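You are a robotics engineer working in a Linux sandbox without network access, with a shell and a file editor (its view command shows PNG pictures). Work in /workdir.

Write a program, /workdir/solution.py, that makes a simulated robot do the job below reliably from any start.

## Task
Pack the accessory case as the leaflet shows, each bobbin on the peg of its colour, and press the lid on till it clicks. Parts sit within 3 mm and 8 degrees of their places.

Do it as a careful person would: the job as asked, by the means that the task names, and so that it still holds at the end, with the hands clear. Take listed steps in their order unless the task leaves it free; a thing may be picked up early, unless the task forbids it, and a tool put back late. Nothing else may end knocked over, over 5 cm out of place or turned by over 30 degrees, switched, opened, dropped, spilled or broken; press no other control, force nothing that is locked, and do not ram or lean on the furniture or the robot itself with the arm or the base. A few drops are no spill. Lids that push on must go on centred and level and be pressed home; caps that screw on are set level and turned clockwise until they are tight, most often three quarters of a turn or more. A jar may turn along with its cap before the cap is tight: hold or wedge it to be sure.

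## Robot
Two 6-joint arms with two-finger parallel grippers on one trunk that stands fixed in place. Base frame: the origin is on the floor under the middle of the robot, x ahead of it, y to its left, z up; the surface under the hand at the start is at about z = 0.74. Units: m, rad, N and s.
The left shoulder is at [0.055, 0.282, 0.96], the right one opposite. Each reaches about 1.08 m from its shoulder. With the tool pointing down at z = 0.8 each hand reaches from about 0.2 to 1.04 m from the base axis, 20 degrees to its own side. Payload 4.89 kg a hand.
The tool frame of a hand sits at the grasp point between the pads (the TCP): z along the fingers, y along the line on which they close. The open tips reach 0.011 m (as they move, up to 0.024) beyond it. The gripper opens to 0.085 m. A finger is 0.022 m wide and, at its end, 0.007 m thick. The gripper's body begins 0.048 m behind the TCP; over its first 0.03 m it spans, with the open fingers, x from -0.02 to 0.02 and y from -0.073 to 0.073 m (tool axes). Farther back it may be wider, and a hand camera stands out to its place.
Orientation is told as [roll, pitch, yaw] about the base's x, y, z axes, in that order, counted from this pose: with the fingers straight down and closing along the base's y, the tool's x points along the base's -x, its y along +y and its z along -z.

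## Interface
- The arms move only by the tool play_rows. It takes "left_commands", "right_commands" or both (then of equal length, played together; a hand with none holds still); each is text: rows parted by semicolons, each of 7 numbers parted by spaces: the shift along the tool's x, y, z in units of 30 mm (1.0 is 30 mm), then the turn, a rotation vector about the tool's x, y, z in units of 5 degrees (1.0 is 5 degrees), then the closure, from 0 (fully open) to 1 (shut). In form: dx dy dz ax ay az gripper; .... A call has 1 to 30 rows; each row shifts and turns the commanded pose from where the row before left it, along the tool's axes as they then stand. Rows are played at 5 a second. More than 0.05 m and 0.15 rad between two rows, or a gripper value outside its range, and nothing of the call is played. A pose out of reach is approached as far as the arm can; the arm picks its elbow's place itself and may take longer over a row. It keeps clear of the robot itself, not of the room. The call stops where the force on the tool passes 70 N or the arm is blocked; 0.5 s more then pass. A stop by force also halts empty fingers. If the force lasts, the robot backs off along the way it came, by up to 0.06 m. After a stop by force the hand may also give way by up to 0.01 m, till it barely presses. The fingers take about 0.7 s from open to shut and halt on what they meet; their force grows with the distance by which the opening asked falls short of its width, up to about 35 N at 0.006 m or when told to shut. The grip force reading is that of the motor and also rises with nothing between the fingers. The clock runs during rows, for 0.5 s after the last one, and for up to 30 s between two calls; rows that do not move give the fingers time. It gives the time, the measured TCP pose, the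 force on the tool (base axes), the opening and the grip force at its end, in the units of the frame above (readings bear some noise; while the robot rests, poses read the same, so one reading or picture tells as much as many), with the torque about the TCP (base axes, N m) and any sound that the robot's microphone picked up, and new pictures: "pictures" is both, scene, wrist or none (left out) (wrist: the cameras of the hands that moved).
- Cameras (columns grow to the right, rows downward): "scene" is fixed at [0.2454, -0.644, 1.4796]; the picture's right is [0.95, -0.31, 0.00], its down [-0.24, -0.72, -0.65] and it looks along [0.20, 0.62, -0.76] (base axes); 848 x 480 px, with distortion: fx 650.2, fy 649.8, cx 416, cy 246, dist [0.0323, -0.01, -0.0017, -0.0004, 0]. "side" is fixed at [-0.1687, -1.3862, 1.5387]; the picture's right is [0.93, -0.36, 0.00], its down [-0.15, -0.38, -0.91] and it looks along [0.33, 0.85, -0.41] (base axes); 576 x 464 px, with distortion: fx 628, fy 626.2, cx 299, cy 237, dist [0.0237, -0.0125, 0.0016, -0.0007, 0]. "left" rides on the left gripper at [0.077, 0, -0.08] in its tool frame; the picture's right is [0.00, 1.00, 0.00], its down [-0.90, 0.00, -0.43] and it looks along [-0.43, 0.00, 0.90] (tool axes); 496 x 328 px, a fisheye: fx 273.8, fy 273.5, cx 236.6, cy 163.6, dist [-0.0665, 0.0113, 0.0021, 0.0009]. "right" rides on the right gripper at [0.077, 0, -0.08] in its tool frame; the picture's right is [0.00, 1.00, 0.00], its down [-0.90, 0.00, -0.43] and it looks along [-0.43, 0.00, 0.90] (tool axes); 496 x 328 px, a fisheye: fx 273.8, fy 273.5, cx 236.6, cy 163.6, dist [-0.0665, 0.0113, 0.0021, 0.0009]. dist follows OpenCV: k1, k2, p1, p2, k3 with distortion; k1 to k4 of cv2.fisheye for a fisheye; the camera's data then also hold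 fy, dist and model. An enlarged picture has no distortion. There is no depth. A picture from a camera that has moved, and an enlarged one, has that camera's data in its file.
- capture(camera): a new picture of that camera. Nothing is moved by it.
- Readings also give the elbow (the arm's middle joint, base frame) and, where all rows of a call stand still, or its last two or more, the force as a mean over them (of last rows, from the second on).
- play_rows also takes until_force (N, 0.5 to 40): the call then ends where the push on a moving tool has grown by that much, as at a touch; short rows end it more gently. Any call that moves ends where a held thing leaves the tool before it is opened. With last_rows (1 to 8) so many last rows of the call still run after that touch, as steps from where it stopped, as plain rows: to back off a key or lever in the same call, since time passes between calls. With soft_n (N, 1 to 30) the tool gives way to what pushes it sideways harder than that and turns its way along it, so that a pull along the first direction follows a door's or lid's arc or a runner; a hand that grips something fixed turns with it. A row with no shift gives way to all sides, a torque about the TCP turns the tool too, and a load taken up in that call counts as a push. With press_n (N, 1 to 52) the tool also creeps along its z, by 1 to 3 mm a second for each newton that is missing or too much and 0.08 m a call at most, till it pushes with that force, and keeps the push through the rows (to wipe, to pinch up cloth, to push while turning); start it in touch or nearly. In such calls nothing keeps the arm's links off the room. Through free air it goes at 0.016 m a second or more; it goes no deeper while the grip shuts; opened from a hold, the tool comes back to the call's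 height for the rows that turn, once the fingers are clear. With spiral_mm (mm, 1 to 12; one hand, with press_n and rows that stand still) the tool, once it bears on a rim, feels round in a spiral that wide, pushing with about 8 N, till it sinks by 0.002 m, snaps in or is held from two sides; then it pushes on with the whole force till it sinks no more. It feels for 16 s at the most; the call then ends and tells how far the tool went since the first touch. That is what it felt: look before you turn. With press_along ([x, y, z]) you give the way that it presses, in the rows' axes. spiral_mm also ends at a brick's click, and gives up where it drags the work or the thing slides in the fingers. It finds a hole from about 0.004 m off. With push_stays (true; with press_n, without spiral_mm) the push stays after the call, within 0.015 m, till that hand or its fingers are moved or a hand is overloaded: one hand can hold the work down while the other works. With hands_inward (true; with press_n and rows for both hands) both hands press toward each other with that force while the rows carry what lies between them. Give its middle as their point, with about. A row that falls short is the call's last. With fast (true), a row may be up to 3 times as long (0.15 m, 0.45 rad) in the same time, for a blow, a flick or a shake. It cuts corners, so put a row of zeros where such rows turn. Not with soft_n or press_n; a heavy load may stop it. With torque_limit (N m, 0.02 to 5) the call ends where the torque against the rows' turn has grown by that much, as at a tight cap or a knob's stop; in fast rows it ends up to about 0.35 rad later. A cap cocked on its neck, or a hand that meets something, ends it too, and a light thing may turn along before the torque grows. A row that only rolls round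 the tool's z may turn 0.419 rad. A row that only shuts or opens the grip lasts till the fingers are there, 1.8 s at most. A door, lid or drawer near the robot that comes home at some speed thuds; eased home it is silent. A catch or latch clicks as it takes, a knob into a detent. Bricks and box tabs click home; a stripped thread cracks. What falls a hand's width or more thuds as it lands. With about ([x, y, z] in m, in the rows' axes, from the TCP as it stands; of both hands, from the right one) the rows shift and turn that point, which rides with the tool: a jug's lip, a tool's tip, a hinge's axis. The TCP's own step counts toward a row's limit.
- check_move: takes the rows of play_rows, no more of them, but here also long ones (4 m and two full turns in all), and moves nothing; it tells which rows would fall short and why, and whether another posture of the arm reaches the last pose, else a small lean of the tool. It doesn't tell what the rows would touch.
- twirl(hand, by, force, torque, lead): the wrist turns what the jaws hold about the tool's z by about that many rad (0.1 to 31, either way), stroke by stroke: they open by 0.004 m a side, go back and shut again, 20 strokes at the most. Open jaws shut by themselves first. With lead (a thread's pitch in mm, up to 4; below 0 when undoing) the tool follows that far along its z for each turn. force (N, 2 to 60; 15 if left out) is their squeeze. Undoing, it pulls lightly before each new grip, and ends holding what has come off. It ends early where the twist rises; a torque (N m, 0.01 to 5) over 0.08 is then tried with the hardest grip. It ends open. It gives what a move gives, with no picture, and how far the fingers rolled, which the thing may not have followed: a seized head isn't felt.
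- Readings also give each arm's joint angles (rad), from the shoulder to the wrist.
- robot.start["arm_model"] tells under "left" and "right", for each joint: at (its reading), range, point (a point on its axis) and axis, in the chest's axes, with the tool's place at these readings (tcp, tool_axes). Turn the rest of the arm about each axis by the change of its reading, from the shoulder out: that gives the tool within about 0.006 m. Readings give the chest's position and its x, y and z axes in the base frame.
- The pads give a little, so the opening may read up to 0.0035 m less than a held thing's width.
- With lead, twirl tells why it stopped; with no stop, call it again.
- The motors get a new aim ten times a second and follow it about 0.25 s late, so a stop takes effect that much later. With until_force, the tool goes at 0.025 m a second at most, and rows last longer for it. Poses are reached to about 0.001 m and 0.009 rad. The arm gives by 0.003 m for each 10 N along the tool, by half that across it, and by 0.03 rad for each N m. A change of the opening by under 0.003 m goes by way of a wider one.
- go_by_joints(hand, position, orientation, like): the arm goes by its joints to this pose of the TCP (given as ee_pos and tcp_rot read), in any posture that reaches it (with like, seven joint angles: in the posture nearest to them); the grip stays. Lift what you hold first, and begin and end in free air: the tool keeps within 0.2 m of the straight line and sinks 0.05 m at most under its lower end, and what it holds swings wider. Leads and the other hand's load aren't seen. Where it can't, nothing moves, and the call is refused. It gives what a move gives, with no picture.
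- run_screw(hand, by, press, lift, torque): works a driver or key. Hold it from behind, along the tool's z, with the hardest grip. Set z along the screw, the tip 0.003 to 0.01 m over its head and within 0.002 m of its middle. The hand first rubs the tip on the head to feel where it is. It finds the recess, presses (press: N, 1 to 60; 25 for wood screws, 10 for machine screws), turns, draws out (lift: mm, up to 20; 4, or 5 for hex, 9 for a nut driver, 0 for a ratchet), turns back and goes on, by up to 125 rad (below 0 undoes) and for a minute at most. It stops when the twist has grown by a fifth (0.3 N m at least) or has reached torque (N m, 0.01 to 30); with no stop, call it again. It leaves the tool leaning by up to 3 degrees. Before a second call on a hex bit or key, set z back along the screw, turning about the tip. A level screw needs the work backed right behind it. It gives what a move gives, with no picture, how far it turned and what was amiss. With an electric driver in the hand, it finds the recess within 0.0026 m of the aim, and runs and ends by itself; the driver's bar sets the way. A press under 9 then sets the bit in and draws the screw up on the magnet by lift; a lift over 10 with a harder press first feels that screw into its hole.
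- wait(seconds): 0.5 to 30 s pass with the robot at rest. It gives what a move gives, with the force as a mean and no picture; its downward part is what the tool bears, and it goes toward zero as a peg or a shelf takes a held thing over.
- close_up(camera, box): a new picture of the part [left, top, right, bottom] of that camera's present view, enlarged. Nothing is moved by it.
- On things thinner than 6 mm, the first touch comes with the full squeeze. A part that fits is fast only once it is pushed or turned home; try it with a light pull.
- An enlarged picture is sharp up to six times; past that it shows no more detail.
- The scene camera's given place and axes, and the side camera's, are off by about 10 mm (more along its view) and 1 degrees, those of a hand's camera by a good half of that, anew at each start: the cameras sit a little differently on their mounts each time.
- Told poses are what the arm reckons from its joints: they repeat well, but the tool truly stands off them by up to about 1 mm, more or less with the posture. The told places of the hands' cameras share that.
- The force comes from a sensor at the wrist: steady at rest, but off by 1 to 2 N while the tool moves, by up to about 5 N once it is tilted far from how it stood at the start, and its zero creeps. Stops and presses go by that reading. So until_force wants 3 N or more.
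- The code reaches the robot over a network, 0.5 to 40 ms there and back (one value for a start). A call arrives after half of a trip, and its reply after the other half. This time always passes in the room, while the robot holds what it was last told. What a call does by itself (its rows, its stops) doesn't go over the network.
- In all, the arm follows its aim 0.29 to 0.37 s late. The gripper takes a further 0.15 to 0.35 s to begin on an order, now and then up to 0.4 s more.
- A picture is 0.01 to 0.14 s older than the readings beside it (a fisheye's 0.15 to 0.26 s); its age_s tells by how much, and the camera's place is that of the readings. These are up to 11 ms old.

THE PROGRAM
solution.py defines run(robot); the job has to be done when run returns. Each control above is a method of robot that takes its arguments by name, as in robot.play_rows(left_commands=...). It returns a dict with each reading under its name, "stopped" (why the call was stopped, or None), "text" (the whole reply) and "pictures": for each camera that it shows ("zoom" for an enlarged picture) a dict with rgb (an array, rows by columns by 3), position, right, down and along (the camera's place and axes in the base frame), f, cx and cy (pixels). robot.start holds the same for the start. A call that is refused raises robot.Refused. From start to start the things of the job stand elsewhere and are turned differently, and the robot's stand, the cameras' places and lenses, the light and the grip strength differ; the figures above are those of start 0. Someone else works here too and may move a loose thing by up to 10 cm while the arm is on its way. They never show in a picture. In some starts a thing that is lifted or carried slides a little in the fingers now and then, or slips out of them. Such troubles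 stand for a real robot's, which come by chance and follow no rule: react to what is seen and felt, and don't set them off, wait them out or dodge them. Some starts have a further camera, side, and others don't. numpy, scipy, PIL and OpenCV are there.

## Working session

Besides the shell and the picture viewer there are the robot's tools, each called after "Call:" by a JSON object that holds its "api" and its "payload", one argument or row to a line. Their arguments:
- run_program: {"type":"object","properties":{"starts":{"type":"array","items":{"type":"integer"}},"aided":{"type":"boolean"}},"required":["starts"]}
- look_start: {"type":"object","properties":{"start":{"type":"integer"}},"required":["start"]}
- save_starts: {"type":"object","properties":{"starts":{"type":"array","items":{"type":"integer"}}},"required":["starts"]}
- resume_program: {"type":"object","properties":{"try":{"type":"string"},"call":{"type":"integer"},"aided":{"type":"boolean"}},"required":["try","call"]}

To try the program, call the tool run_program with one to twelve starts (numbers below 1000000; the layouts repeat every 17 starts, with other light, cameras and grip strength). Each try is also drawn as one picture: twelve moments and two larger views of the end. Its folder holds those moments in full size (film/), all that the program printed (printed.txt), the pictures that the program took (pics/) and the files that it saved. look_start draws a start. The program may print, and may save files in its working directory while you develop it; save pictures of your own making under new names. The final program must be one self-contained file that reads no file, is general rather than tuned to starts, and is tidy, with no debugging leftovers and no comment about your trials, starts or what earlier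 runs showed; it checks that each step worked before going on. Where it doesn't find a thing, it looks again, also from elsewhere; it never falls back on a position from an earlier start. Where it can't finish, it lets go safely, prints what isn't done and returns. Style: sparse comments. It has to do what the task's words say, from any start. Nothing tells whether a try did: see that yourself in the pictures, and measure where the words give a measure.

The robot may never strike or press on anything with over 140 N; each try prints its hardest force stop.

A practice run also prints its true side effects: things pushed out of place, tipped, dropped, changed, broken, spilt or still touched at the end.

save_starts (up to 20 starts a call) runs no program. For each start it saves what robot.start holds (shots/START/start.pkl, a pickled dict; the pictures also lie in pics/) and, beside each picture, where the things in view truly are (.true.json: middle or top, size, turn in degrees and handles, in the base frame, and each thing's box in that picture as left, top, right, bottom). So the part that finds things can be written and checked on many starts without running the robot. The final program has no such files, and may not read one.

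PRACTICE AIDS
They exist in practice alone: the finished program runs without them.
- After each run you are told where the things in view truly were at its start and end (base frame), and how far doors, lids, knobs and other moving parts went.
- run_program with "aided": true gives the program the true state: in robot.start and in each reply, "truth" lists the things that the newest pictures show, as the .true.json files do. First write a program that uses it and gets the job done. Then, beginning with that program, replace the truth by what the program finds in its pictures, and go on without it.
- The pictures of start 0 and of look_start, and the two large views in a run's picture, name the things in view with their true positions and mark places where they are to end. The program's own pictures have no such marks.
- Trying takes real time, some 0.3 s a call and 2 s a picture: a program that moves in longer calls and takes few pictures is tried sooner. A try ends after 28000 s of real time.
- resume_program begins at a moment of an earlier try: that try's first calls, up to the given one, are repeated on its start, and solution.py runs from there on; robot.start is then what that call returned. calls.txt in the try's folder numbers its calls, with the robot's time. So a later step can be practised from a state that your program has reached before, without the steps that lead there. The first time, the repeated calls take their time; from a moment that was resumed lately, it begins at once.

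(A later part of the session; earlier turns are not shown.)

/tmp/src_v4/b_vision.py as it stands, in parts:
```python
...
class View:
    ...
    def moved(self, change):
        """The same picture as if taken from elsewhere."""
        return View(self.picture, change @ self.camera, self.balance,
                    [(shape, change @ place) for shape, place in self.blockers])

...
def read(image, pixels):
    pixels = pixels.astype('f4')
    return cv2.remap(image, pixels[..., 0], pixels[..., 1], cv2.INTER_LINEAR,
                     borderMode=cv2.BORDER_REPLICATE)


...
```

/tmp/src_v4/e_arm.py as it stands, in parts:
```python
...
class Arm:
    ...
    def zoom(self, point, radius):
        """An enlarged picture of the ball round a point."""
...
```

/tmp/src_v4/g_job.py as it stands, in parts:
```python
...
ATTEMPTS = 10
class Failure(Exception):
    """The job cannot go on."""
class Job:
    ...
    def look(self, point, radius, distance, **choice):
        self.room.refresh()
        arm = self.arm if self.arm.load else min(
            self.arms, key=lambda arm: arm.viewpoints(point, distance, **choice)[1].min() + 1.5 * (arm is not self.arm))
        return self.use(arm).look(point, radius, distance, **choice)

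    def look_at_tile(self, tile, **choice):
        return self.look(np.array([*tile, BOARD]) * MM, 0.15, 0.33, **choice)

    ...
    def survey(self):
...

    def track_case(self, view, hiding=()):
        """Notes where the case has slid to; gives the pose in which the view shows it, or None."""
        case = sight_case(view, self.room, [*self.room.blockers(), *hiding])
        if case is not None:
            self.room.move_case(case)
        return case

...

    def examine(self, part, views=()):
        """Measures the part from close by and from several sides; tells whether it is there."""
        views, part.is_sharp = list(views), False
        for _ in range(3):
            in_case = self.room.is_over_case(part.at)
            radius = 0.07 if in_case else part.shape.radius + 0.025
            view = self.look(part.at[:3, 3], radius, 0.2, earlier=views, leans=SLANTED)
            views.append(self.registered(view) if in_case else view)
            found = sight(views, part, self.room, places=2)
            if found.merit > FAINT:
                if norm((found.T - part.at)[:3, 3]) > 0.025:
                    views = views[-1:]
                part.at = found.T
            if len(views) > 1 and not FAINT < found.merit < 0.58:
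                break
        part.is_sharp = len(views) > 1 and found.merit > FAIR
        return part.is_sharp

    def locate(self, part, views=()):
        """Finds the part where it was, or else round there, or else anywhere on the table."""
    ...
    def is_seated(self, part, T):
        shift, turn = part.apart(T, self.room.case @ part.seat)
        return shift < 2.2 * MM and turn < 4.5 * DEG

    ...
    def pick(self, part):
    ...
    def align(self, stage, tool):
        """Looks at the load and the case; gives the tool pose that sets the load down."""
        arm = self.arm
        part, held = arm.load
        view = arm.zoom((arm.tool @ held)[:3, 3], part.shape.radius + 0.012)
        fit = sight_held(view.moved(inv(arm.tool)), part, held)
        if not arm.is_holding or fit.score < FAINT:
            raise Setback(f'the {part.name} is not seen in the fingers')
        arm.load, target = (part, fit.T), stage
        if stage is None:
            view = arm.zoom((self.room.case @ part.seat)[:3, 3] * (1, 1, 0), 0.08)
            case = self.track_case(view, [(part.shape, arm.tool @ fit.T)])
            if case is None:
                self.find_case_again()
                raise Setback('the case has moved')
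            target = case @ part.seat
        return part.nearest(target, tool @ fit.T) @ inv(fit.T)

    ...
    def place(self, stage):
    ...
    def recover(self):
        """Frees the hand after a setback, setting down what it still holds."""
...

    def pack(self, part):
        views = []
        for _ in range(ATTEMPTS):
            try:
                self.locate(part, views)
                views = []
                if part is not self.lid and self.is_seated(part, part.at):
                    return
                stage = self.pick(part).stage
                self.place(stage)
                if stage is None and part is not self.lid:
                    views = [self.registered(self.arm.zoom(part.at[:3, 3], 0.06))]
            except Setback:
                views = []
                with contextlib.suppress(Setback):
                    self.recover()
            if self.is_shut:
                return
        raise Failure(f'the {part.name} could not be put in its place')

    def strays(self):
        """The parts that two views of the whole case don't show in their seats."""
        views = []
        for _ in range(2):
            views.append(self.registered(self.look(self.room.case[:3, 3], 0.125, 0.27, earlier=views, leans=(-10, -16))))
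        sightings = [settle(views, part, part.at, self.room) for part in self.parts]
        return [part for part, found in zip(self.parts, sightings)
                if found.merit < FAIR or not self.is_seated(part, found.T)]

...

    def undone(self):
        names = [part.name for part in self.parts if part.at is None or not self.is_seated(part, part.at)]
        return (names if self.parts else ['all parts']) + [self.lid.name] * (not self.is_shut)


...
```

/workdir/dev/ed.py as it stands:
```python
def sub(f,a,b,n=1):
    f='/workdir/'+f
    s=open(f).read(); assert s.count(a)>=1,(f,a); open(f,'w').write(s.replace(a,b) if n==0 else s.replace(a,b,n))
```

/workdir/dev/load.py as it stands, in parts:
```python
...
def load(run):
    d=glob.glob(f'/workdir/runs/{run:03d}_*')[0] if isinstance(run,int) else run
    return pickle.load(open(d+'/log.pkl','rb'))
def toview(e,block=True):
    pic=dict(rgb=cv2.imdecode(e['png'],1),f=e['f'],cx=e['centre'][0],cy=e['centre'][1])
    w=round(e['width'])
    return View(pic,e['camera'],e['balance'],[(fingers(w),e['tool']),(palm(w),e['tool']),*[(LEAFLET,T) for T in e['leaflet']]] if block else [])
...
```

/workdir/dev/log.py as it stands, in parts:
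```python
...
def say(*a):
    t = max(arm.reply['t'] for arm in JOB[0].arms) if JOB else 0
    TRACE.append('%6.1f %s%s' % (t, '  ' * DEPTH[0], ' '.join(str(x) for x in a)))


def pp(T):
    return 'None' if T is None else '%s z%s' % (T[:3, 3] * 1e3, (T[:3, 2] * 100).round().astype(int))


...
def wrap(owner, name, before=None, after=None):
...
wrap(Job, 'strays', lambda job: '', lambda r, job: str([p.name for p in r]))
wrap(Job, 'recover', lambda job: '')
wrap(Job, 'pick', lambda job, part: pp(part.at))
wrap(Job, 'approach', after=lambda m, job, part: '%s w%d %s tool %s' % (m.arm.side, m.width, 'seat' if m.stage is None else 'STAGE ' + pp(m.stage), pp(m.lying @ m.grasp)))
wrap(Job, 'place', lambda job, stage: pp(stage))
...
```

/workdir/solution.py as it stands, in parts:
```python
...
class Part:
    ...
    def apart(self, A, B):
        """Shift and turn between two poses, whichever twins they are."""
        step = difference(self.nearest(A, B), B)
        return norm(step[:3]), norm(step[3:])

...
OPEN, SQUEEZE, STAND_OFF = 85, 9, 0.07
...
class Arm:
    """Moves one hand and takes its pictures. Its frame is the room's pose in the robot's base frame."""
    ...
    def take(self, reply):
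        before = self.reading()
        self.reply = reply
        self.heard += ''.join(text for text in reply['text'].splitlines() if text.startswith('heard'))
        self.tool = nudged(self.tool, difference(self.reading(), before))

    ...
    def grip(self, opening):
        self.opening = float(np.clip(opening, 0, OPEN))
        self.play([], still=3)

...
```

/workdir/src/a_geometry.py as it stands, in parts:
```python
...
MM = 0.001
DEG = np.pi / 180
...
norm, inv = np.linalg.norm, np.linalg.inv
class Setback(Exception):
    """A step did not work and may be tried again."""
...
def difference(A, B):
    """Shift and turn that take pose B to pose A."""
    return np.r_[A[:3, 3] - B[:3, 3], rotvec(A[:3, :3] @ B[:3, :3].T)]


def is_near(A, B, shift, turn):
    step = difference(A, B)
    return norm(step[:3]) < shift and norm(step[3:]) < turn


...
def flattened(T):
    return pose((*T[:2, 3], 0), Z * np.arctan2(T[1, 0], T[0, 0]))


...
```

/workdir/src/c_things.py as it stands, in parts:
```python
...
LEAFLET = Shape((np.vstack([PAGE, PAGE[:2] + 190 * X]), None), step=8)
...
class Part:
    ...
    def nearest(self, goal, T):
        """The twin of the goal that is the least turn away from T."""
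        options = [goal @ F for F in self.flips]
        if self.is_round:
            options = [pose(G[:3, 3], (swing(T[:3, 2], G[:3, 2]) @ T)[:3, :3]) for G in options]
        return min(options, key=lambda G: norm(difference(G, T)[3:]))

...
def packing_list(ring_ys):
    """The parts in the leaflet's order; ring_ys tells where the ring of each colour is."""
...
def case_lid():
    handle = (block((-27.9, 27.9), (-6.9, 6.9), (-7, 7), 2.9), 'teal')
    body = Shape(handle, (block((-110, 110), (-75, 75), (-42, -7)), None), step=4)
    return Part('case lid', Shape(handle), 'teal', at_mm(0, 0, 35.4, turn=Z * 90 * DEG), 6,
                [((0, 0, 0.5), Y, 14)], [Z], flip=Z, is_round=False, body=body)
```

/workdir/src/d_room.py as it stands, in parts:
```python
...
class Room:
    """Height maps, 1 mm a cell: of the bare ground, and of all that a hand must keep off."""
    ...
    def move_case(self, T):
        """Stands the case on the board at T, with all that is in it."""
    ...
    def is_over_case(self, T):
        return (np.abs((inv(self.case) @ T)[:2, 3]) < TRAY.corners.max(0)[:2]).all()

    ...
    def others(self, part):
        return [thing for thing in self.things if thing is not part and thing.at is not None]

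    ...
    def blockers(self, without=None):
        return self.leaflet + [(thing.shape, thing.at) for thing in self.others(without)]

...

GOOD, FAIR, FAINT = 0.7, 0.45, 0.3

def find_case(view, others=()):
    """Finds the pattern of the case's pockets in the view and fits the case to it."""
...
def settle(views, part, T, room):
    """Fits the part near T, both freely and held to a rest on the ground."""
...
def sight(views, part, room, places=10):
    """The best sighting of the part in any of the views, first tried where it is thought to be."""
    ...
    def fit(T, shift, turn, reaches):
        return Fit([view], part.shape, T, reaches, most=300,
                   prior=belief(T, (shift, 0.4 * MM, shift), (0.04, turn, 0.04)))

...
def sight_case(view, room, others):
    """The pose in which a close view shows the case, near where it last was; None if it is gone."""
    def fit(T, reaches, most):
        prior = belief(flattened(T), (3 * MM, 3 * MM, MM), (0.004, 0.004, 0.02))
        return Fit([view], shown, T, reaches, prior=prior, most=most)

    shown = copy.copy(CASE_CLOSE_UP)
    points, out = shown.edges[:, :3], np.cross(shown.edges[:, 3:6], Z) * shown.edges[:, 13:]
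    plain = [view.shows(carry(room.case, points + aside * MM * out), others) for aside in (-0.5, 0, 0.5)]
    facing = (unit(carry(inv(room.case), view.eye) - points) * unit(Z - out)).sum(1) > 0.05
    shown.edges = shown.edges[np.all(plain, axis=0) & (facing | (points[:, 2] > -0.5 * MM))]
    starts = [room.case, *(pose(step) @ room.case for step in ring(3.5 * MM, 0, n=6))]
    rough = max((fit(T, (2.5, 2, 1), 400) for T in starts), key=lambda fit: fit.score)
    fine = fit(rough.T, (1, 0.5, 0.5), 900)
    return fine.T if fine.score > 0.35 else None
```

```bash
cd /workdir; for r in 011_start35 011_start43 011_start46 010_start37; do echo == $r; grep -m1 -B5 -A22 'left the tool' runs/$r/trace.txt | sed -E "s/ +/ /g; s/\[ /[/g" | grep -v -E "until_force': 5} . None| pic |sight_case" | cut -c1-150; done; grep -h 'has moved' runs/010*/trace.txt
```

```text
== 011_start35
 310.4 pick fit score 0.88 0.86 [0.4 -0.3 -0. ]mm [-0.1 -0.1 -0.1]deg 
 318.3 -> grip asked 11.0 width 20.4 force 26.4
 318.3 place None
 323.8 -> play {} | stopped in row 25 (left hand): the held thing left the tool; the commanded pose is now the measured one | at [-57. 17.7 58.6] F[0.
 323.8 !! travel Setback('stopped in row 25 (left hand): the held thing left the tool; the commanded pose is now the measured one')
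 325.0 -> grip asked 11.0 width 10.8 force 0.1
 325.0 recover 
 326.2 -> grip asked 11.0 width 10.8 force 0.1
 327.9 -> grip asked 27.0 width 26.7 force 0.0
 330.3 locate blue bobbin
 333.2 -> sight blue bobbin n1 merit 0.78 [-102. 9.9 -8.9] z[-1 0 100]
 340.1 -> sight blue bobbin n2 merit 0.80 [-102.3 9.8 -8.6] z[-1 -1 100]
 340.1 -> is_seated False blue bobbin [-96.9 -38. -14.4]mm [0.5 -0.7 0. ]deg
 340.1 pick [-102.3 9.8 -8.6] z[-1 -1 100]
 345.4 -> approach left w20 seat tool [-102.5 9.6 13.1] z[1 1 -100]
 345.4 pick fit score 0.86 0.84 [0.1 -0.5 -0. ]mm [-0.1 0.2 0. ]deg 
 353.3 -> grip asked 11.0 width 20.4 force 24.2
 353.3 place None
 358.4 -> sight_held score 0.81 [0. 0. 0.6]mm [0.2 0.5 -0.1]deg
== 011_start43
 89.9 pick fit score 0.93 0.74 [-0. 0. -0.1]mm [-0.1 -0.1 0.2]deg 
 98.4 -> grip asked 11.0 width 19.9 force 20.0
 98.4 place None
 103.3 -> play {} | stopped in row 22 (left hand): the held thing left the tool; the commanded pose is now the measured one | at [42.9 -51.6 69.6] F[0
 103.3 !! travel Setback('stopped in row 22 (left hand): the held thing left the tool; the commanded pose is now the measured one')
 104.6 -> grip asked 11.0 width 10.9 force 0.1
 104.6 recover 
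 105.8 -> grip asked 11.0 width 10.9 force 0.1
 107.5 -> grip asked 27.0 width 26.9 force 0.0
 109.9 locate oil dropper
 112.6 -> sight oil dropper n1 merit 0.79 [61.7 30.6 9.5] z[2 -100 0]
 119.7 -> sight oil dropper n2 merit 0.80 [61.6 29.9 10. ] z[3 -100 0]
 119.7 -> is_seated False oil dropper [17. 87.6 6. ]mm [-0. -0. 1.5]deg
 119.7 pick [61.6 29.9 10. ] z[3 -100 0]
 125.2 -> approach left w20 seat tool [61.3 41.9 31.2] z[0 0 -100]
 125.2 pick fit score 0.89 0.89 [-0.4 -0.6 0.3]mm [0.1 -0. -0.3]deg 
 133.3 -> grip asked 11.0 width 19.6 force 19.2
 133.3 place None
== 011_start46
 137.2 pick fit score 0.76 0.74 [-0.2 -0.2 -0.3]mm [0.1 0.2 -0.7]deg 
 145.6 -> grip asked 5.0 width 14.0 force 36.3
 145.6 place None
 150.1 -> play {} | stopped in row 20 (left hand): the held thing left the tool; the commanded pose is now the measured one | at [-94.1 -54.5 62.2] F[
 150.1 !! travel Setback('stopped in row 20 (left hand): the held thing left the tool; the commanded pose is now the measured one')
 151.4 -> grip asked 5.0 width 4.5 force 0.0
 151.4 recover 
 152.7 -> grip asked 5.0 width 4.5 force 0.0
 154.4 -> grip asked 21.0 width 21.5 force 0.1
 156.9 locate spool stopper
 159.8 -> sight spool stopper n1 merit 0.33 [-138.1 -72.9 -13.4] z[-5 1 -100]
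 165.8 -> sight spool stopper n2 merit 0.79 [-136.8 -76.2 -6.4] z[-1 0 100]
 165.8 -> is_seated False spool stopper [-181.2 -92.7 -14.9]mm [0.2 -0.4 -0. ]deg
 165.8 pick [-136.8 -76.2 -6.4] z[-1 0 100]
 172.0 -> approach left w14 seat tool [-136.9 -76.3 14.9] z[1 0 -100]
 172.0 pick fit score 0.80 0.79 [-0. -0.2 0.1]mm [-0.3 0.2 -0.5]deg 
 180.5 -> grip asked 5.0 width 14.0 force 31.2
 180.5 place None
 185.1 -> sight_held score 0.63 [-0.6 0. 0.4]mm [0.2 0.3 0.9]deg
== 010_start37
 298.0 pick fit score 0.86 [0.1 0. 0. ]mm [0.1 0. 0.1]deg 
 306.2 -> grip asked 11.0 width 20.4 force 35.5
 306.2 place None
 309.4 -> play {} | stopped in row 13 (left hand): the held thing left the tool; the commanded pose is now the measured one | at [-61. 51.7 58.1] F[0.
 309.4 !! travel Setback('stopped in row 13 (left hand): the held thing left the tool; the commanded pose is now the measured one')
 310.6 -> grip asked 11.0 width 10.8 force 0.1
 310.6 recover 
 311.8 -> grip asked 11.0 width 10.8 force 0.1
 313.4 -> grip asked 27.0 width 26.9 force 0.0
 315.8 locate yellow bobbin
 318.6 -> sight yellow bobbin n1 merit 0.82 [-96.7 83.4 -8.9] z[-2 -1 100]
 324.4 -> sight yellow bobbin n2 merit 0.82 [-96.9 83. -8.6] z[0 0 100]
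 324.4 -> is_seated False yellow bobbin [-91.7 70.8 -14.5]mm [0. 0.1 -0. ]deg
 324.4 pick [-96.9 83. -8.6] z[0 0 100]
 329.3 -> approach left w20 seat tool [-96.8 83. 11.5] z[0 0 -100]
 329.3 pick fit score 0.88 [-0.1 -0.2 -0. ]mm [-0. -0.1 0. ]deg 
 337.3 -> grip asked 11.0 width 20.4 force 35.7
 337.3 place None
 342.2 -> sight_held score 0.80 [0. -0. -0.2]mm [0.4 0.2 0. ]deg
  89.5     !! pick Setback('the oil dropper has moved')
 112.1     !! pick Setback('the oil dropper has moved')
 135.0     !! pick Setback('the oil dropper has moved')
 118.2     !! pick Setback('the oil dropper has moved')
  98.9     !! pick Setback('the oil dropper has moved')
 120.4     !! pick Setback('the oil dropper has moved')
 111.8     !! pick Setback('the oil dropper has moved')
 141.2     !! pick Setback('the oil dropper has moved')
```

```bash
cd /workdir; awk '/pack spool stopper/{f=1} f' runs/011_start45/trace.txt | sed -E "s/ +/ /g; s/\[ /[/g" | grep -E "is_seated|sight_case|sight spool" | cut -c1-120 | sed -n 1,36p; grep -h 'is_seated' runs/011*/trace.txt | sed -E 's/.*is_seated//; s/[][]/ /g; s/mm//' | awk '{n=NF; d=sqrt($(n-6)^2+$(n-5)^2+$(n-4)^2); a=sqrt($(n-3)^2+$(n-2)^2+$(n-1)^2); if (d<8 && (d>1.4||a>3)) print $0, d, a}' | sed -E 's/ +/ /g'
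```

```text
 261.8 -> sight spool stopper n1 merit 0.67 [-216. 146.3 -18.9] z[0 0 100]
 267.6 -> sight spool stopper n2 merit 0.68 [-217. 146.1 -17.9] z[0 0 100]
 267.6 -> is_seated False spool stopper [-261.7 121.1 -26.4]mm [0.1 0.1 0. ]deg
 298.6 -> sight_case [-0.1 10.6 0.2]mm [0. 0. -0.3]deg
 301.5 -> sight_case [-0.3 10. 0.2]mm [0. 0. -0.3]deg
 310.5 -> sight_case [-0.2 10.1 0. ]mm [0. 0. -0.4]deg
 316.1 -> sight_case [0.2 7.4 0.2]mm [0. 0. -0.3]deg
 316.1 -> sight spool stopper n2 merit 0.57 [43.7 24.7 10.6] z[0 1 100]
 323.8 -> sight_case [-2.4 7.7 0.1]mm [0. -0. 0.]deg
 323.8 -> sight spool stopper n3 merit 0.52 [43.3 24.6 11.1] z[0 1 100]
 337.3 -> sight_case [-2.4 10.3 0.1]mm [0. -0. -0.3]deg
 337.3 -> sight spool stopper n4 merit 0.49 [43.1 24.6 11.1] z[0 1 100]
 337.3 -> is_seated False spool stopper [1.5 -1.5 2.6]mm [-0.3 -0.2 -0. ]deg
 357.6 -> sight_case [0.2 9.1 0.2]mm [0. -0. -0.1]deg
 360.5 -> sight_case [0.4 9.2 0.2]mm [0. -0. -0.1]deg
 369.7 -> sight_case [-0.1 9.1 0.1]mm [0. 0. -0.2]deg
 375.6 -> sight_case [-1.4 7.2 0.1]mm [0. -0. -0.]deg
 375.6 -> sight spool stopper n2 merit 0.61 [43.1 24.7 10.6] z[-1 0 100]
 375.6 -> is_seated False spool stopper [0.5 1.5 2.1]mm [0. -0.3 -0. ]deg
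 398.6 -> sight_case [-0.3 9.6 0.1]mm [0. 0. -0.2]deg
 401.5 -> sight_case [-0.2 9.9 0.1]mm [0. 0. -0.1]deg
 410.7 -> sight_case [-0.5 9.8 0. ]mm [0. -0. -0.4]deg
 416.6 -> sight_case [-0.7 7. 0.2]mm [0. 0. -0.1]deg
 416.6 -> sight spool stopper n2 merit 0.58 [43. 24.3 11. ] z[0 0 100]
 416.6 -> is_seated False spool stopper [-0.3 1.4 2.5]mm [0. 0.1 0. ]deg
 434.8 -> sight_case [0.1 9.2 0.2]mm [0. -0. -0.1]deg
 437.7 -> sight_case [0.2 9.4 0.1]mm [0. 0. -0.1]deg
 446.8 -> sight_case [0.2 9.4 0.1]mm [0. -0. -0.2]deg
 452.7 -> sight_case [-1.3 7. 0.1]mm [0. -0. -0.]deg
 452.7 -> sight spool stopper n2 merit 0.60 [43.1 24.8 11. ] z[0 0 100]
 452.7 -> is_seated False spool stopper [0.5 1.8 2.5]mm [0.2 -0.2 0. ]deg
 471.9 -> sight_case [0.2 9.4 0.2]mm [0. -0. -0.1]deg
 475.8 -> sight_case [0.1 9.3 0.2]mm [0. 0. -0.]deg
 485.7 -> sight_case [-0.1 9.3 0.1]mm [0. 0. -0.1]deg
 491.7 -> sight_case [-1.2 7.2 0.1]mm [0. -0. 0.]deg
 491.7 -> sight spool stopper n2 merit 0.61 [43.2 24.7 10.6] z[0 -1 100]
 True oil dropper -0.9 -1. 0.7 0.2 0. -0.5 deg 1.51658 0.538516
 False cleaning brush -0.1 -0.6 -0.1 0.3 -4.8 0.2 deg 0.616441 4.81352
 True cleaning brush 1.6 -1. 0.1 -0.7 -1. 1.8 deg 1.88944 2.17486
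 True buttonhole slide -0.2 -1. -0.1 -0.3 -3.1 0.3 deg 1.0247 3.1289
 False oil dropper -1.9 -2.1 0.5 0.2 0. -0.3 deg 2.87576 0.360555
 True cleaning brush 0.2 -0.4 0.2 0.2 -3.2 -0.2 deg 0.489898 3.21248
 True oil dropper -1.2 -1.1 0.5 0.2 0. -0.2 deg 1.70294 0.282843
 True tape measure -0. 1.2 0.9 0. -0. -0. deg 1.5 0
 True yellow bobbin -0.9 0.3 1.1 -0.3 0.5 0. deg 1.45258 0.583095
 True spool stopper 1.1 0.8 0.4 0.4 0.2 0. deg 1.41774 0.447214
 True tape measure 0.7 1. 1.1 -0. -0.4 -0. deg 1.64317 0.4
 True needle tube 0.8 1.9 0.7 0.2 -0. 0.5 deg 2.17715 0.538516
 True cleaning brush 1.3 1.1 0.1 -0.1 0.3 0.1 deg 1.70587 0.331662
 True needle tube -0.9 1.7 0.8 0.1 0. -1.3 deg 2.08327 1.30384
 False oil dropper -3.2 -1.9 2.1 -0.5 0. 0.4 deg 4.27317 0.640312
 False oil dropper -1. -2.1 1.1 0.8 -0. 0.4 deg 2.57294 0.894427
 True oil dropper -0.2 -1.8 1.2 0.6 -0. 0.3 deg 2.17256 0.67082
 False spool stopper 1.5 -1.5 2.6 -0.3 -0.2 -0. deg 3.35559 0.360555
 False spool stopper 0.5 1.5 2.1 0. -0.3 -0. deg 2.62869 0.3
 False spool stopper -0.3 1.4 2.5 0. 0.1 0. deg 2.88097 0.1
 False spool stopper 0.5 1.8 2.5 0.2 -0.2 0. deg 3.1209 0.282843
 False spool stopper 0.4 1.5 2.1 0.4 -0.2 0. deg 2.61151 0.447214
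 False spool stopper 0.7 1.5 2.3 0.3 -0.2 0. deg 2.83373 0.360555
 False spool stopper -1.2 1.5 2.6 -0.1 -0.2 0. deg 3.23265 0.223607
 False spool stopper 1.3 -1.1 2.1 -0.5 -0.2 0. deg 2.7037 0.538516
 False spool stopper -0.9 1.7 2.5 0. -0.1 0. deg 3.15436 0.1
 True oil dropper -0.2 -1.8 1.2 0.6 -0. 0.3 deg 2.17256 0.67082
 True oil dropper -1.9 -0.5 0.2 -0.1 0. -0.1 deg 1.97484 0.141421
 True needle tube 0.8 1.2 0.4 0.2 0. 0.3 deg 1.49666 0.360555
 True needle tube -0.9 1.8 0.9 -0.1 -0. -0.1 deg 2.20454 0.141421
 True oil dropper 1.8 -0.5 0.1 0.2 0. 0.1 deg 1.87083 0.223607
 False oil dropper 2.4 0.6 0.4 0.3 -0. 0.2 deg 2.50599 0.360555
 True cleaning brush 1. 1. 0.1 0.1 -0.1 0.9 deg 1.41774 0.911043
 True oil dropper 2. 0.1 0.2 0.5 -0. 0.4 deg 2.01246 0.640312
 True buttonhole slide 0.1 -0.6 0.4 -0.6 3.4 0.2 deg 0.728011 3.45832
 True oil dropper 0. -1.9 0.6 -0. -0. 0.1 deg 1.99249 0.1
 True needle tube -0.3 1.4 0.6 0.3 0. 0.2 deg 1.55242 0.360555
 False cleaning brush -0.5 1.3 0.4 0.8 5.9 0.1 deg 1.44914 5.95483
```

```bash
cd /workdir; cat > /tmp/e.py <<'EOF'
exec(open('dev/ed.py').read())
sub('src/d_room.py','''    return fine.T if fine.score > 0.35 else None''','''    return fine.T if fine.score > FAIR and is_near(fine.T, room.case, 5 * MM, 3 * DEG) else None''')
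s=open('src/g_job.py').read()
i,j=s.index('    def track_case('),s.index('    def examine(')
s=s[:i]+'''    def see_case(self, view, hiding=()):
        """The pose in which the view shows the case; if it has been moved away, it is sought."""
        case = sight_case(view, self.room, [*self.room.blockers(), *hiding])
        if case is None:
            self.find_case_again()
            raise Setback('the case has moved')
        return case

    def find_case_again(self):
        room = self.room
        for yaws in ((0, 15, -15), (60, -60)):
            view = self.look(room.case[:3, 3], 0.22, 0.38, yaws=yaws)
            change = room.case @ inv(flattened(find_case(view).T))
            case = sight_case(view.moved(change), room, room.blockers())
            if case is not None:
                return room.move_case(inv(change) @ case)
        raise Setback('the case is not seen')

    def registered(self, views, view):
        """Adds a view of the case. The first tells where it stands; later ones are moved to agree."""
        case = self.see_case(view)
        if not views:
            self.room.move_case(case)
        return [*views, view.moved(self.room.case @ inv(case))]

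'''+s[j:]
open('src/g_job.py','w').write(s)
sub('src/g_job.py','''            views.append(self.registered(view) if in_case else view)
''','''            views = self.registered(views, view) if in_case else [*views, view]
''')
sub('src/g_job.py','''            case = self.track_case(view, [(part.shape, arm.tool @ fit.T)])
            if case is None:
                self.find_case_again()
                raise Setback('the case has moved')
            target''','''            case = self.see_case(view, [(part.shape, arm.tool @ fit.T)])
            self.room.move_case(case)
            target''')
sub('src/g_job.py','''views = [self.registered(self.arm.zoom(part.at[:3, 3], 0.06))]''','''views = self.registered([], self.arm.zoom(part.at[:3, 3], 0.06))''')
sub('src/g_job.py','''            views.append(self.registered(self.look(self.room.case[:3, 3], 0.125, 0.27, earlier=views, leans=(-10, -16))))
''','''            view = self.look(self.room.case[:3, 3], 0.125, 0.27, earlier=views, leans=(-10, -16))
            views = self.registered(views, view)
''')
EOF
python /tmp/e.py
cat > dev/t_reg.py <<'EOF'
# replays the checks after each placement with the present registration
exec(open('/workdir/dev/load.py').read())
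np.set_printoptions(precision=1)
out=[]
for run in sorted(r for a in sys.argv[2:] for r in glob.glob('runs/'+a+'*')):
    D=load(run);L=D['log']
    room=Room(); room.things=[case_lid(),*packing_list(dict(yellow=12,blue=48,red=84))]
    P={p.name:p for p in room.things}
    for k,T in D['seats'].items(): P[k].seat=T
    job=Job.__new__(Job); job.room=room
    job.find_case_again=lambda: None
    for i,e in enumerate(L):
        if e['by'][1]=='pack' or ('strays' in e['by'] and 'strays' not in L[i-1]['by']):
            room.things=[]; room.move_case(e['tray']); room.things=list(P.values())
            for k,T in e['things'].items(): P[k].at=T
            room.leaflet=[(LEAFLET,T) for T in e['leaflet']]
            try:
                views=job.registered([],toview(e)); views=job.registered(views,toview(L[i+1]))
            except Setback: print(run,i,'unseen'); continue
            stray='strays' in e['by']
            for part in (room.things[1:] if stray else [P[e['part']]]):
                f=settle(views,part,part.at,room) if stray else sight(views,part,room,places=2)
                seat=room.case@part.seat
                d=difference(part.nearest(f.T,seat),seat)
                out.append((run[5:],i,stray,part.name,f.merit,d[:3]*1e3,d[3:]/DEG))
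pickle.dump(out,open(sys.argv[1],'wb'))
EOF
cat > dev/t_reg_sum.py <<'EOF'
import pickle,sys,numpy as np
np.set_printoptions(suppress=True,precision=1,linewidth=170)
out=[x for f in sys.argv[1:] for x in pickle.load(open(f,'rb'))]
for stray in (False,True):
  for n in dict.fromkeys(x[3] for x in out):
    r=[x for x in out if x[3]==n and x[2]==stray]; a=np.array([np.r_[x[5],x[6]] for x in r]); m=np.array([x[4] for x in r])
    print(stray,'%-17s'%n,len(r),'mean',a.mean(0),'sd',a.std(0),'merit %.2f %.2f'%(m.min(),np.median(m)))
for x in out:
    if np.linalg.norm(x[5])>1.9 or np.linalg.norm(x[6])>4 or x[4]<.47: print(*x[:4],'%.2f'%x[4],*x[5:])
EOF
export OMP_NUM_THREADS=1; time (timeout 560 python dev/t_reg.py /tmp/c1.pkl 011_start3 011_start41 011_start45 & timeout 560 python dev/t_reg.py /tmp/c2.pkl 011_start50 011_start4[23678] 011_start66; wait); python dev/t_reg_sum.py /tmp/c1.pkl /tmp/c2.pkl
```

```text
False oil dropper       7 mean [-0.3 -0.9  0.2  0.1  0.  -0.1] sd [1.1 0.5 0.1 0.1 0.  0.3] merit 0.79 0.85
False spool stopper     7 mean [-0.1  0.2  0.  -0.2 -0.3 -0. ] sd [0.1 0.2 0.1 0.2 0.1 0. ] merit 0.57 0.66
False tape measure      7 mean [ 0.1  0.   0.2 -0.1  0.   0. ] sd [0.3 0.3 0.1 0.1 0.1 0. ] merit 0.75 0.83
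False yellow bobbin     7 mean [-0.  -0.1  0.  -0.5  0.3  0. ] sd [0.2 0.2 0.  0.3 0.3 0. ] merit 0.68 0.77
False blue bobbin       7 mean [-0.   0.2  0.  -0.2  0.1  0. ] sd [0.2 0.1 0.  0.2 0.2 0. ] merit 0.71 0.75
False red bobbin        7 mean [ 0.   0.1 -0.  -0.1  0.1  0. ] sd [0.2 0.2 0.1 0.1 0.1 0. ] merit 0.68 0.76
False needle tube       7 mean [-0.2  0.1 -0.2  0.   0.   0. ] sd [0.2 0.4 0.1 0.1 0.  0.1] merit 0.76 0.80
False cleaning brush    7 mean [-0.3 -0.1 -0.   0.   0.5  0. ] sd [0.3 0.3 0.  0.1 1.  0.4] merit 0.77 0.82
False buttonhole slide  7 mean [ 0.1 -0.   0.2  0.3 -0.7 -0.1] sd [0.2 0.1 0.1 0.2 0.9 0.2] merit 0.69 0.72
False copper thimble    7 mean [-0.   0.1 -0.1 -0.1  0.  -0. ] sd [0.1 0.1 0.1 0.3 0.3 0. ] merit 0.66 0.74Traceback (most recent call last):
  File "/workdir/dev/t_reg.py", line 18, in <module>
    views=job.registered([],toview(e)); views=job.registered(views,toview(L[i+1]))
                                                                          ~^^^^^
IndexError: list index out of range

real	1m3.020s
user	1m59.144s
sys	0m0.534s
/workdir/dev/t_reg_sum.py:7: RuntimeWarning: Mean of empty slice.
  print(stray,'%-17s'%n,len(r),'mean',a.mean(0),'sd',a.std(0),'merit %.2f %.2f'%(m.min(),np.median(m)))
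numpy/_core/_methods.py:144: RuntimeWarning: invalid value encountered in scalar divide
  ret = ret.dtype.type(ret / rcount)
numpy/_core/_methods.py:222: RuntimeWarning: Degrees of freedom <= 0 for slice
  ret = _var(a, axis=axis, dtype=dtype, out=out, ddof=ddof,
numpy/_core/_methods.py:180: RuntimeWarning: invalid value encountered in divide
  arrmean = um.true_divide(arrmean, div, out=arrmean,
numpy/_core/_methods.py:214: RuntimeWarning: invalid value encountered in scalar divide
  ret = ret.dtype.type(ret / rcount)
Traceback (most recent call last):
  File "/workdir/dev/t_reg_sum.py", line 7, in <module>
    print(stray,'%-17s'%n,len(r),'mean',a.mean(0),'sd',a.std(0),'merit %.2f %.2f'%(m.min(),np.median(m)))
                                                                                   ~~~~~^^
ValueError: zero-size array to reduction operation minimum which has no identity
```

```bash
cd /workdir; sed -i 's/for i,e in enumerate(L):/for i,e in enumerate(L[:-1]):/' dev/t_reg.py; export OMP_NUM_THREADS=1; timeout 560 python dev/t_reg.py /tmp/c1.pkl 011_start3 011_start41 011_start45; python dev/t_reg_sum.py /tmp/c1.pkl /tmp/c2.pkl
```

```text
False oil dropper       15 mean [-0.4 -1.1  0.3  0.2  0.  -0. ] sd [1.  0.6 0.2 0.2 0.  0.3] merit 0.78 0.85
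False spool stopper     19 mean [-0.1  0.1  0.1 -0.2 -0.2 -0. ] sd [0.2 0.2 0.1 0.1 0.2 0. ] merit 0.57 0.62
False tape measure      11 mean [ 0.   0.1  0.2 -0.1  0.1  0. ] sd [0.3 0.3 0.1 0.1 0.1 0. ] merit 0.75 0.82
False yellow bobbin     11 mean [ 0.  -0.1  0.  -0.4  0.3 -0. ] sd [0.2 0.2 0.  0.3 0.3 0. ] merit 0.68 0.77
False blue bobbin       11 mean [-0.   0.1  0.  -0.1  0.1  0. ] sd [0.2 0.2 0.1 0.2 0.2 0. ] merit 0.71 0.75
False red bobbin        11 mean [ 0.1  0.  -0.1 -0.1  0.2  0. ] sd [0.2 0.2 0.1 0.1 0.3 0. ] merit 0.68 0.74
False needle tube       11 mean [-0.2  0.  -0.2  0.   0.  -0. ] sd [0.2 0.4 0.1 0.1 0.  0.2] merit 0.72 0.80
False cleaning brush    12 mean [-0.2 -0.  -0.1  0.  -0.2  0. ] sd [0.3 0.3 0.2 0.2 1.8 0.3] merit 0.77 0.80
False buttonhole slide  11 mean [ 0.1 -0.1  0.2  0.3 -0.5 -0.1] sd [0.2 0.2 0.2 0.2 0.8 0.2] merit 0.68 0.73
False copper thimble    11 mean [ 0.   0.1 -0.  -0.  -0.   0. ] sd [0.1 0.1 0.1 0.3 0.3 0. ] merit 0.66 0.76
True oil dropper       11 mean [ 0.1 -0.7 -0.5  0.   0.  -0. ] sd [0.7 0.4 0.2 0.4 0.  0.4] merit 0.69 0.78
True spool stopper     11 mean [-0.1 -0.2 -0.7  0.  -0.1  0. ] sd [0.2 0.2 0.3 0.4 0.3 0. ] merit 0.46 0.63
True tape measure      11 mean [ 0.  -0.   0.3 -0.  -0.1  0. ] sd [0.2 0.3 0.1 0.2 0.2 0. ] merit 0.66 0.76
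True yellow bobbin     11 mean [ 0.2  0.  -0.6  0.4 -0.9 -0. ] sd [0.2 0.2 0.1 0.3 0.8 0. ] merit 0.74 0.83
True blue bobbin       11 mean [ 0.1  0.2 -0.7  0.4 -1.1  0. ] sd [0.2 0.3 0.2 0.9 0.5 0. ] merit 0.83 0.86
True red bobbin        11 mean [ 0.2  0.1 -0.5 -0.1 -0.4  0. ] sd [0.2 0.2 0.1 0.2 0.5 0. ] merit 0.70 0.82
True needle tube       11 mean [-0.1  0.6 -0.3 -0.2  0.   0.2] sd [0.5 0.8 0.7 0.8 0.  0.7] merit 0.51 0.74
True cleaning brush    11 mean [-0.1  0.  -0.8  0.1 -0.8 -0.1] sd [0.3 0.3 0.3 0.3 1.4 0.3] merit 0.69 0.79
True buttonhole slide  11 mean [-0.  -0.3 -0.5  0.2  0.2 -0.1] sd [0.2 0.2 0.3 0.4 1.3 0.2] merit 0.70 0.77
True copper thimble    11 mean [ 0.   0.  -0.5  0.  -0.3  0. ] sd [0.2 0.1 0.2 0.5 0.4 0. ] merit 0.72 0.76
011_start35 86 False cleaning brush 0.78 [-0.1 -0.  -0.7] [ 0.3 -5.6  0.3]
011_start38 20 False oil dropper 0.84 [-1.7 -2.4  0.2] [ 0.2  0.  -0.3]
011_start38 120 True spool stopper 0.46 [-0.3 -0.1 -1. ] [-0.5 -0.1  0. ]
011_start45 28 False oil dropper 0.80 [-1.8 -2.2  0.3] [ 0.3 -0.   0.2]
011_start46 20 False oil dropper 0.79 [-2.1 -0.8  0.4] [-0.  -0.  -0.3]
011_start48 20 False oil dropper 0.83 [ 1.9 -0.5  0.1] [ 0.1  0.  -0. ]
011_start48 103 True oil dropper 0.74 [ 1.9 -0.2 -0.4] [0.3 0.  0.1]
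011_start66 26 False oil dropper 0.86 [ 0.1 -2.1  0.4] [0.1 0.  0. ]
```

```bash
cd /workdir; cat > /tmp/e.py <<'EOF'
exec(open('dev/ed.py').read())
sub('src/g_job.py','''        return shift < 2.2 * MM and turn < 4.5 * DEG''','''        return shift < 2.4 * MM and turn < 6.5 * DEG''')
s=open('src/g_job.py').read()
i,j=s.index('    def pack('),s.index('    def undone(')
s=s[:i]+'''    def review(self, part):
        """Looks whether the loose things round the part are still where they were."""
        view = self.look_at_tile(part.at[:2, 3] / MM)
        for thing in self.room.others(part):
            if norm((thing.at - part.at)[:2, 3]) < 0.14 and not self.room.is_over_case(thing.at):
                found = sight([view], thing, self.room, places=3)
                if found.merit > SURE and thing.apart(found.T, thing.at)[0] > 5 * MM:
                    thing.at, thing.is_sharp = found.T, False

    def pack(self, part):
        """Brings the part to its seat; tells whether it had to be taken up for that."""
        views, was_taken = [], False
        for _ in range(ATTEMPTS):
            try:
                self.locate(part, views)
                if part is not self.lid and self.is_seated(part, part.at):
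                    return was_taken
                stage, was_taken = self.pick(part).stage, True
                self.place(stage)
                is_packed = stage is None and part is not self.lid
                views = self.registered([], self.arm.zoom(part.at[:3, 3], 0.06)) if is_packed else []
            except Setback:
                views = []
                with contextlib.suppress(Setback):
                    self.recover()
                    if part.at is not None:
                        self.review(part)
            if self.is_shut:
                return True
        raise Failure(f'the {part.name} could not be put in its place')

    def strays(self):
        """The parts that two views of the whole case don't show in their seats."""
        views = []
        try:
            for _ in range(2):
                view = self.look(self.room.case[:3, 3], 0.125, 0.27, earlier=views, leans=(-10, -16))
                views = self.registered(views, view)
        except Setback:
            return self.parts
        sightings = [settle(views, part, part.at, self.room) for part in self.parts]
        return [part for part, found in zip(self.parts, sightings)
                if found.merit < FAIR or not self.is_seated(part, found.T)]

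    def do(self):
        self.survey()
        for part in self.parts:
            self.pack(part)
        for _ in range(3):
            if not any([self.pack(part) for part in self.strays()]):
                break
        self.pack(self.lid)

'''+s[j:]
s=s.replace('0.58','SURE')
open('src/g_job.py','w').write(s)
sub('src/d_room.py','GOOD, FAIR, FAINT = 0.7, 0.45, 0.3','GOOD, SURE, FAIR, FAINT = 0.7, 0.58, 0.45, 0.3')
sub('dev/log.py',"wrap(Job, 'recover', lambda job: '')","wrap(Job, 'recover', lambda job: '')\nwrap(Job, 'review', lambda job, part: '')\nwrap(Job, 'find_case_again', lambda job: '')")
EOF
python /tmp/e.py
cat > dev/x_drop.py <<'EOF'
# practice only: each part is let go once on its way
DROPPED, _inner_play = set(), Arm.play


def _dropping_play(arm, path, still=0, **o):
    if arm.load and not o and len(path) > 12 and arm.load[0].name not in DROPPED:
        rng = np.random.default_rng(int(arm.frame[0, 3] * 1e6) + len(DROPPED))
        DROPPED.add(arm.load[0].name)
        k = int(rng.integers(3, min(len(path), 30) - 3))
        rows = arm.rows(path[:k + 3])[f'{arm.side}_commands'].split(';')
        wide = 1 - min(arm.width + 4, 85) / OPEN
        rows = rows[:k] + [' '.join(r.split()[:6] + ['%.4f' % wide]) for r in rows[k:]]
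        arm.take(arm.robot.play_rows(**{f'{arm.side}_commands': ';'.join(rows)}))
        arm.aim = arm.tool
        say('DROP', arm.load[0].name, pp(arm.tool @ arm.load[1]))
        arm.grip(arm.width)
        arm.opening = arm.width - 13
        return 'drop'
    return _inner_play(arm, path, still, **o)


Arm.play = _dropping_play
EOF
python build.py log x_drop; python -c "import ast;ast.parse(open('solution.py').read())"
```

```text
1864 lines
```

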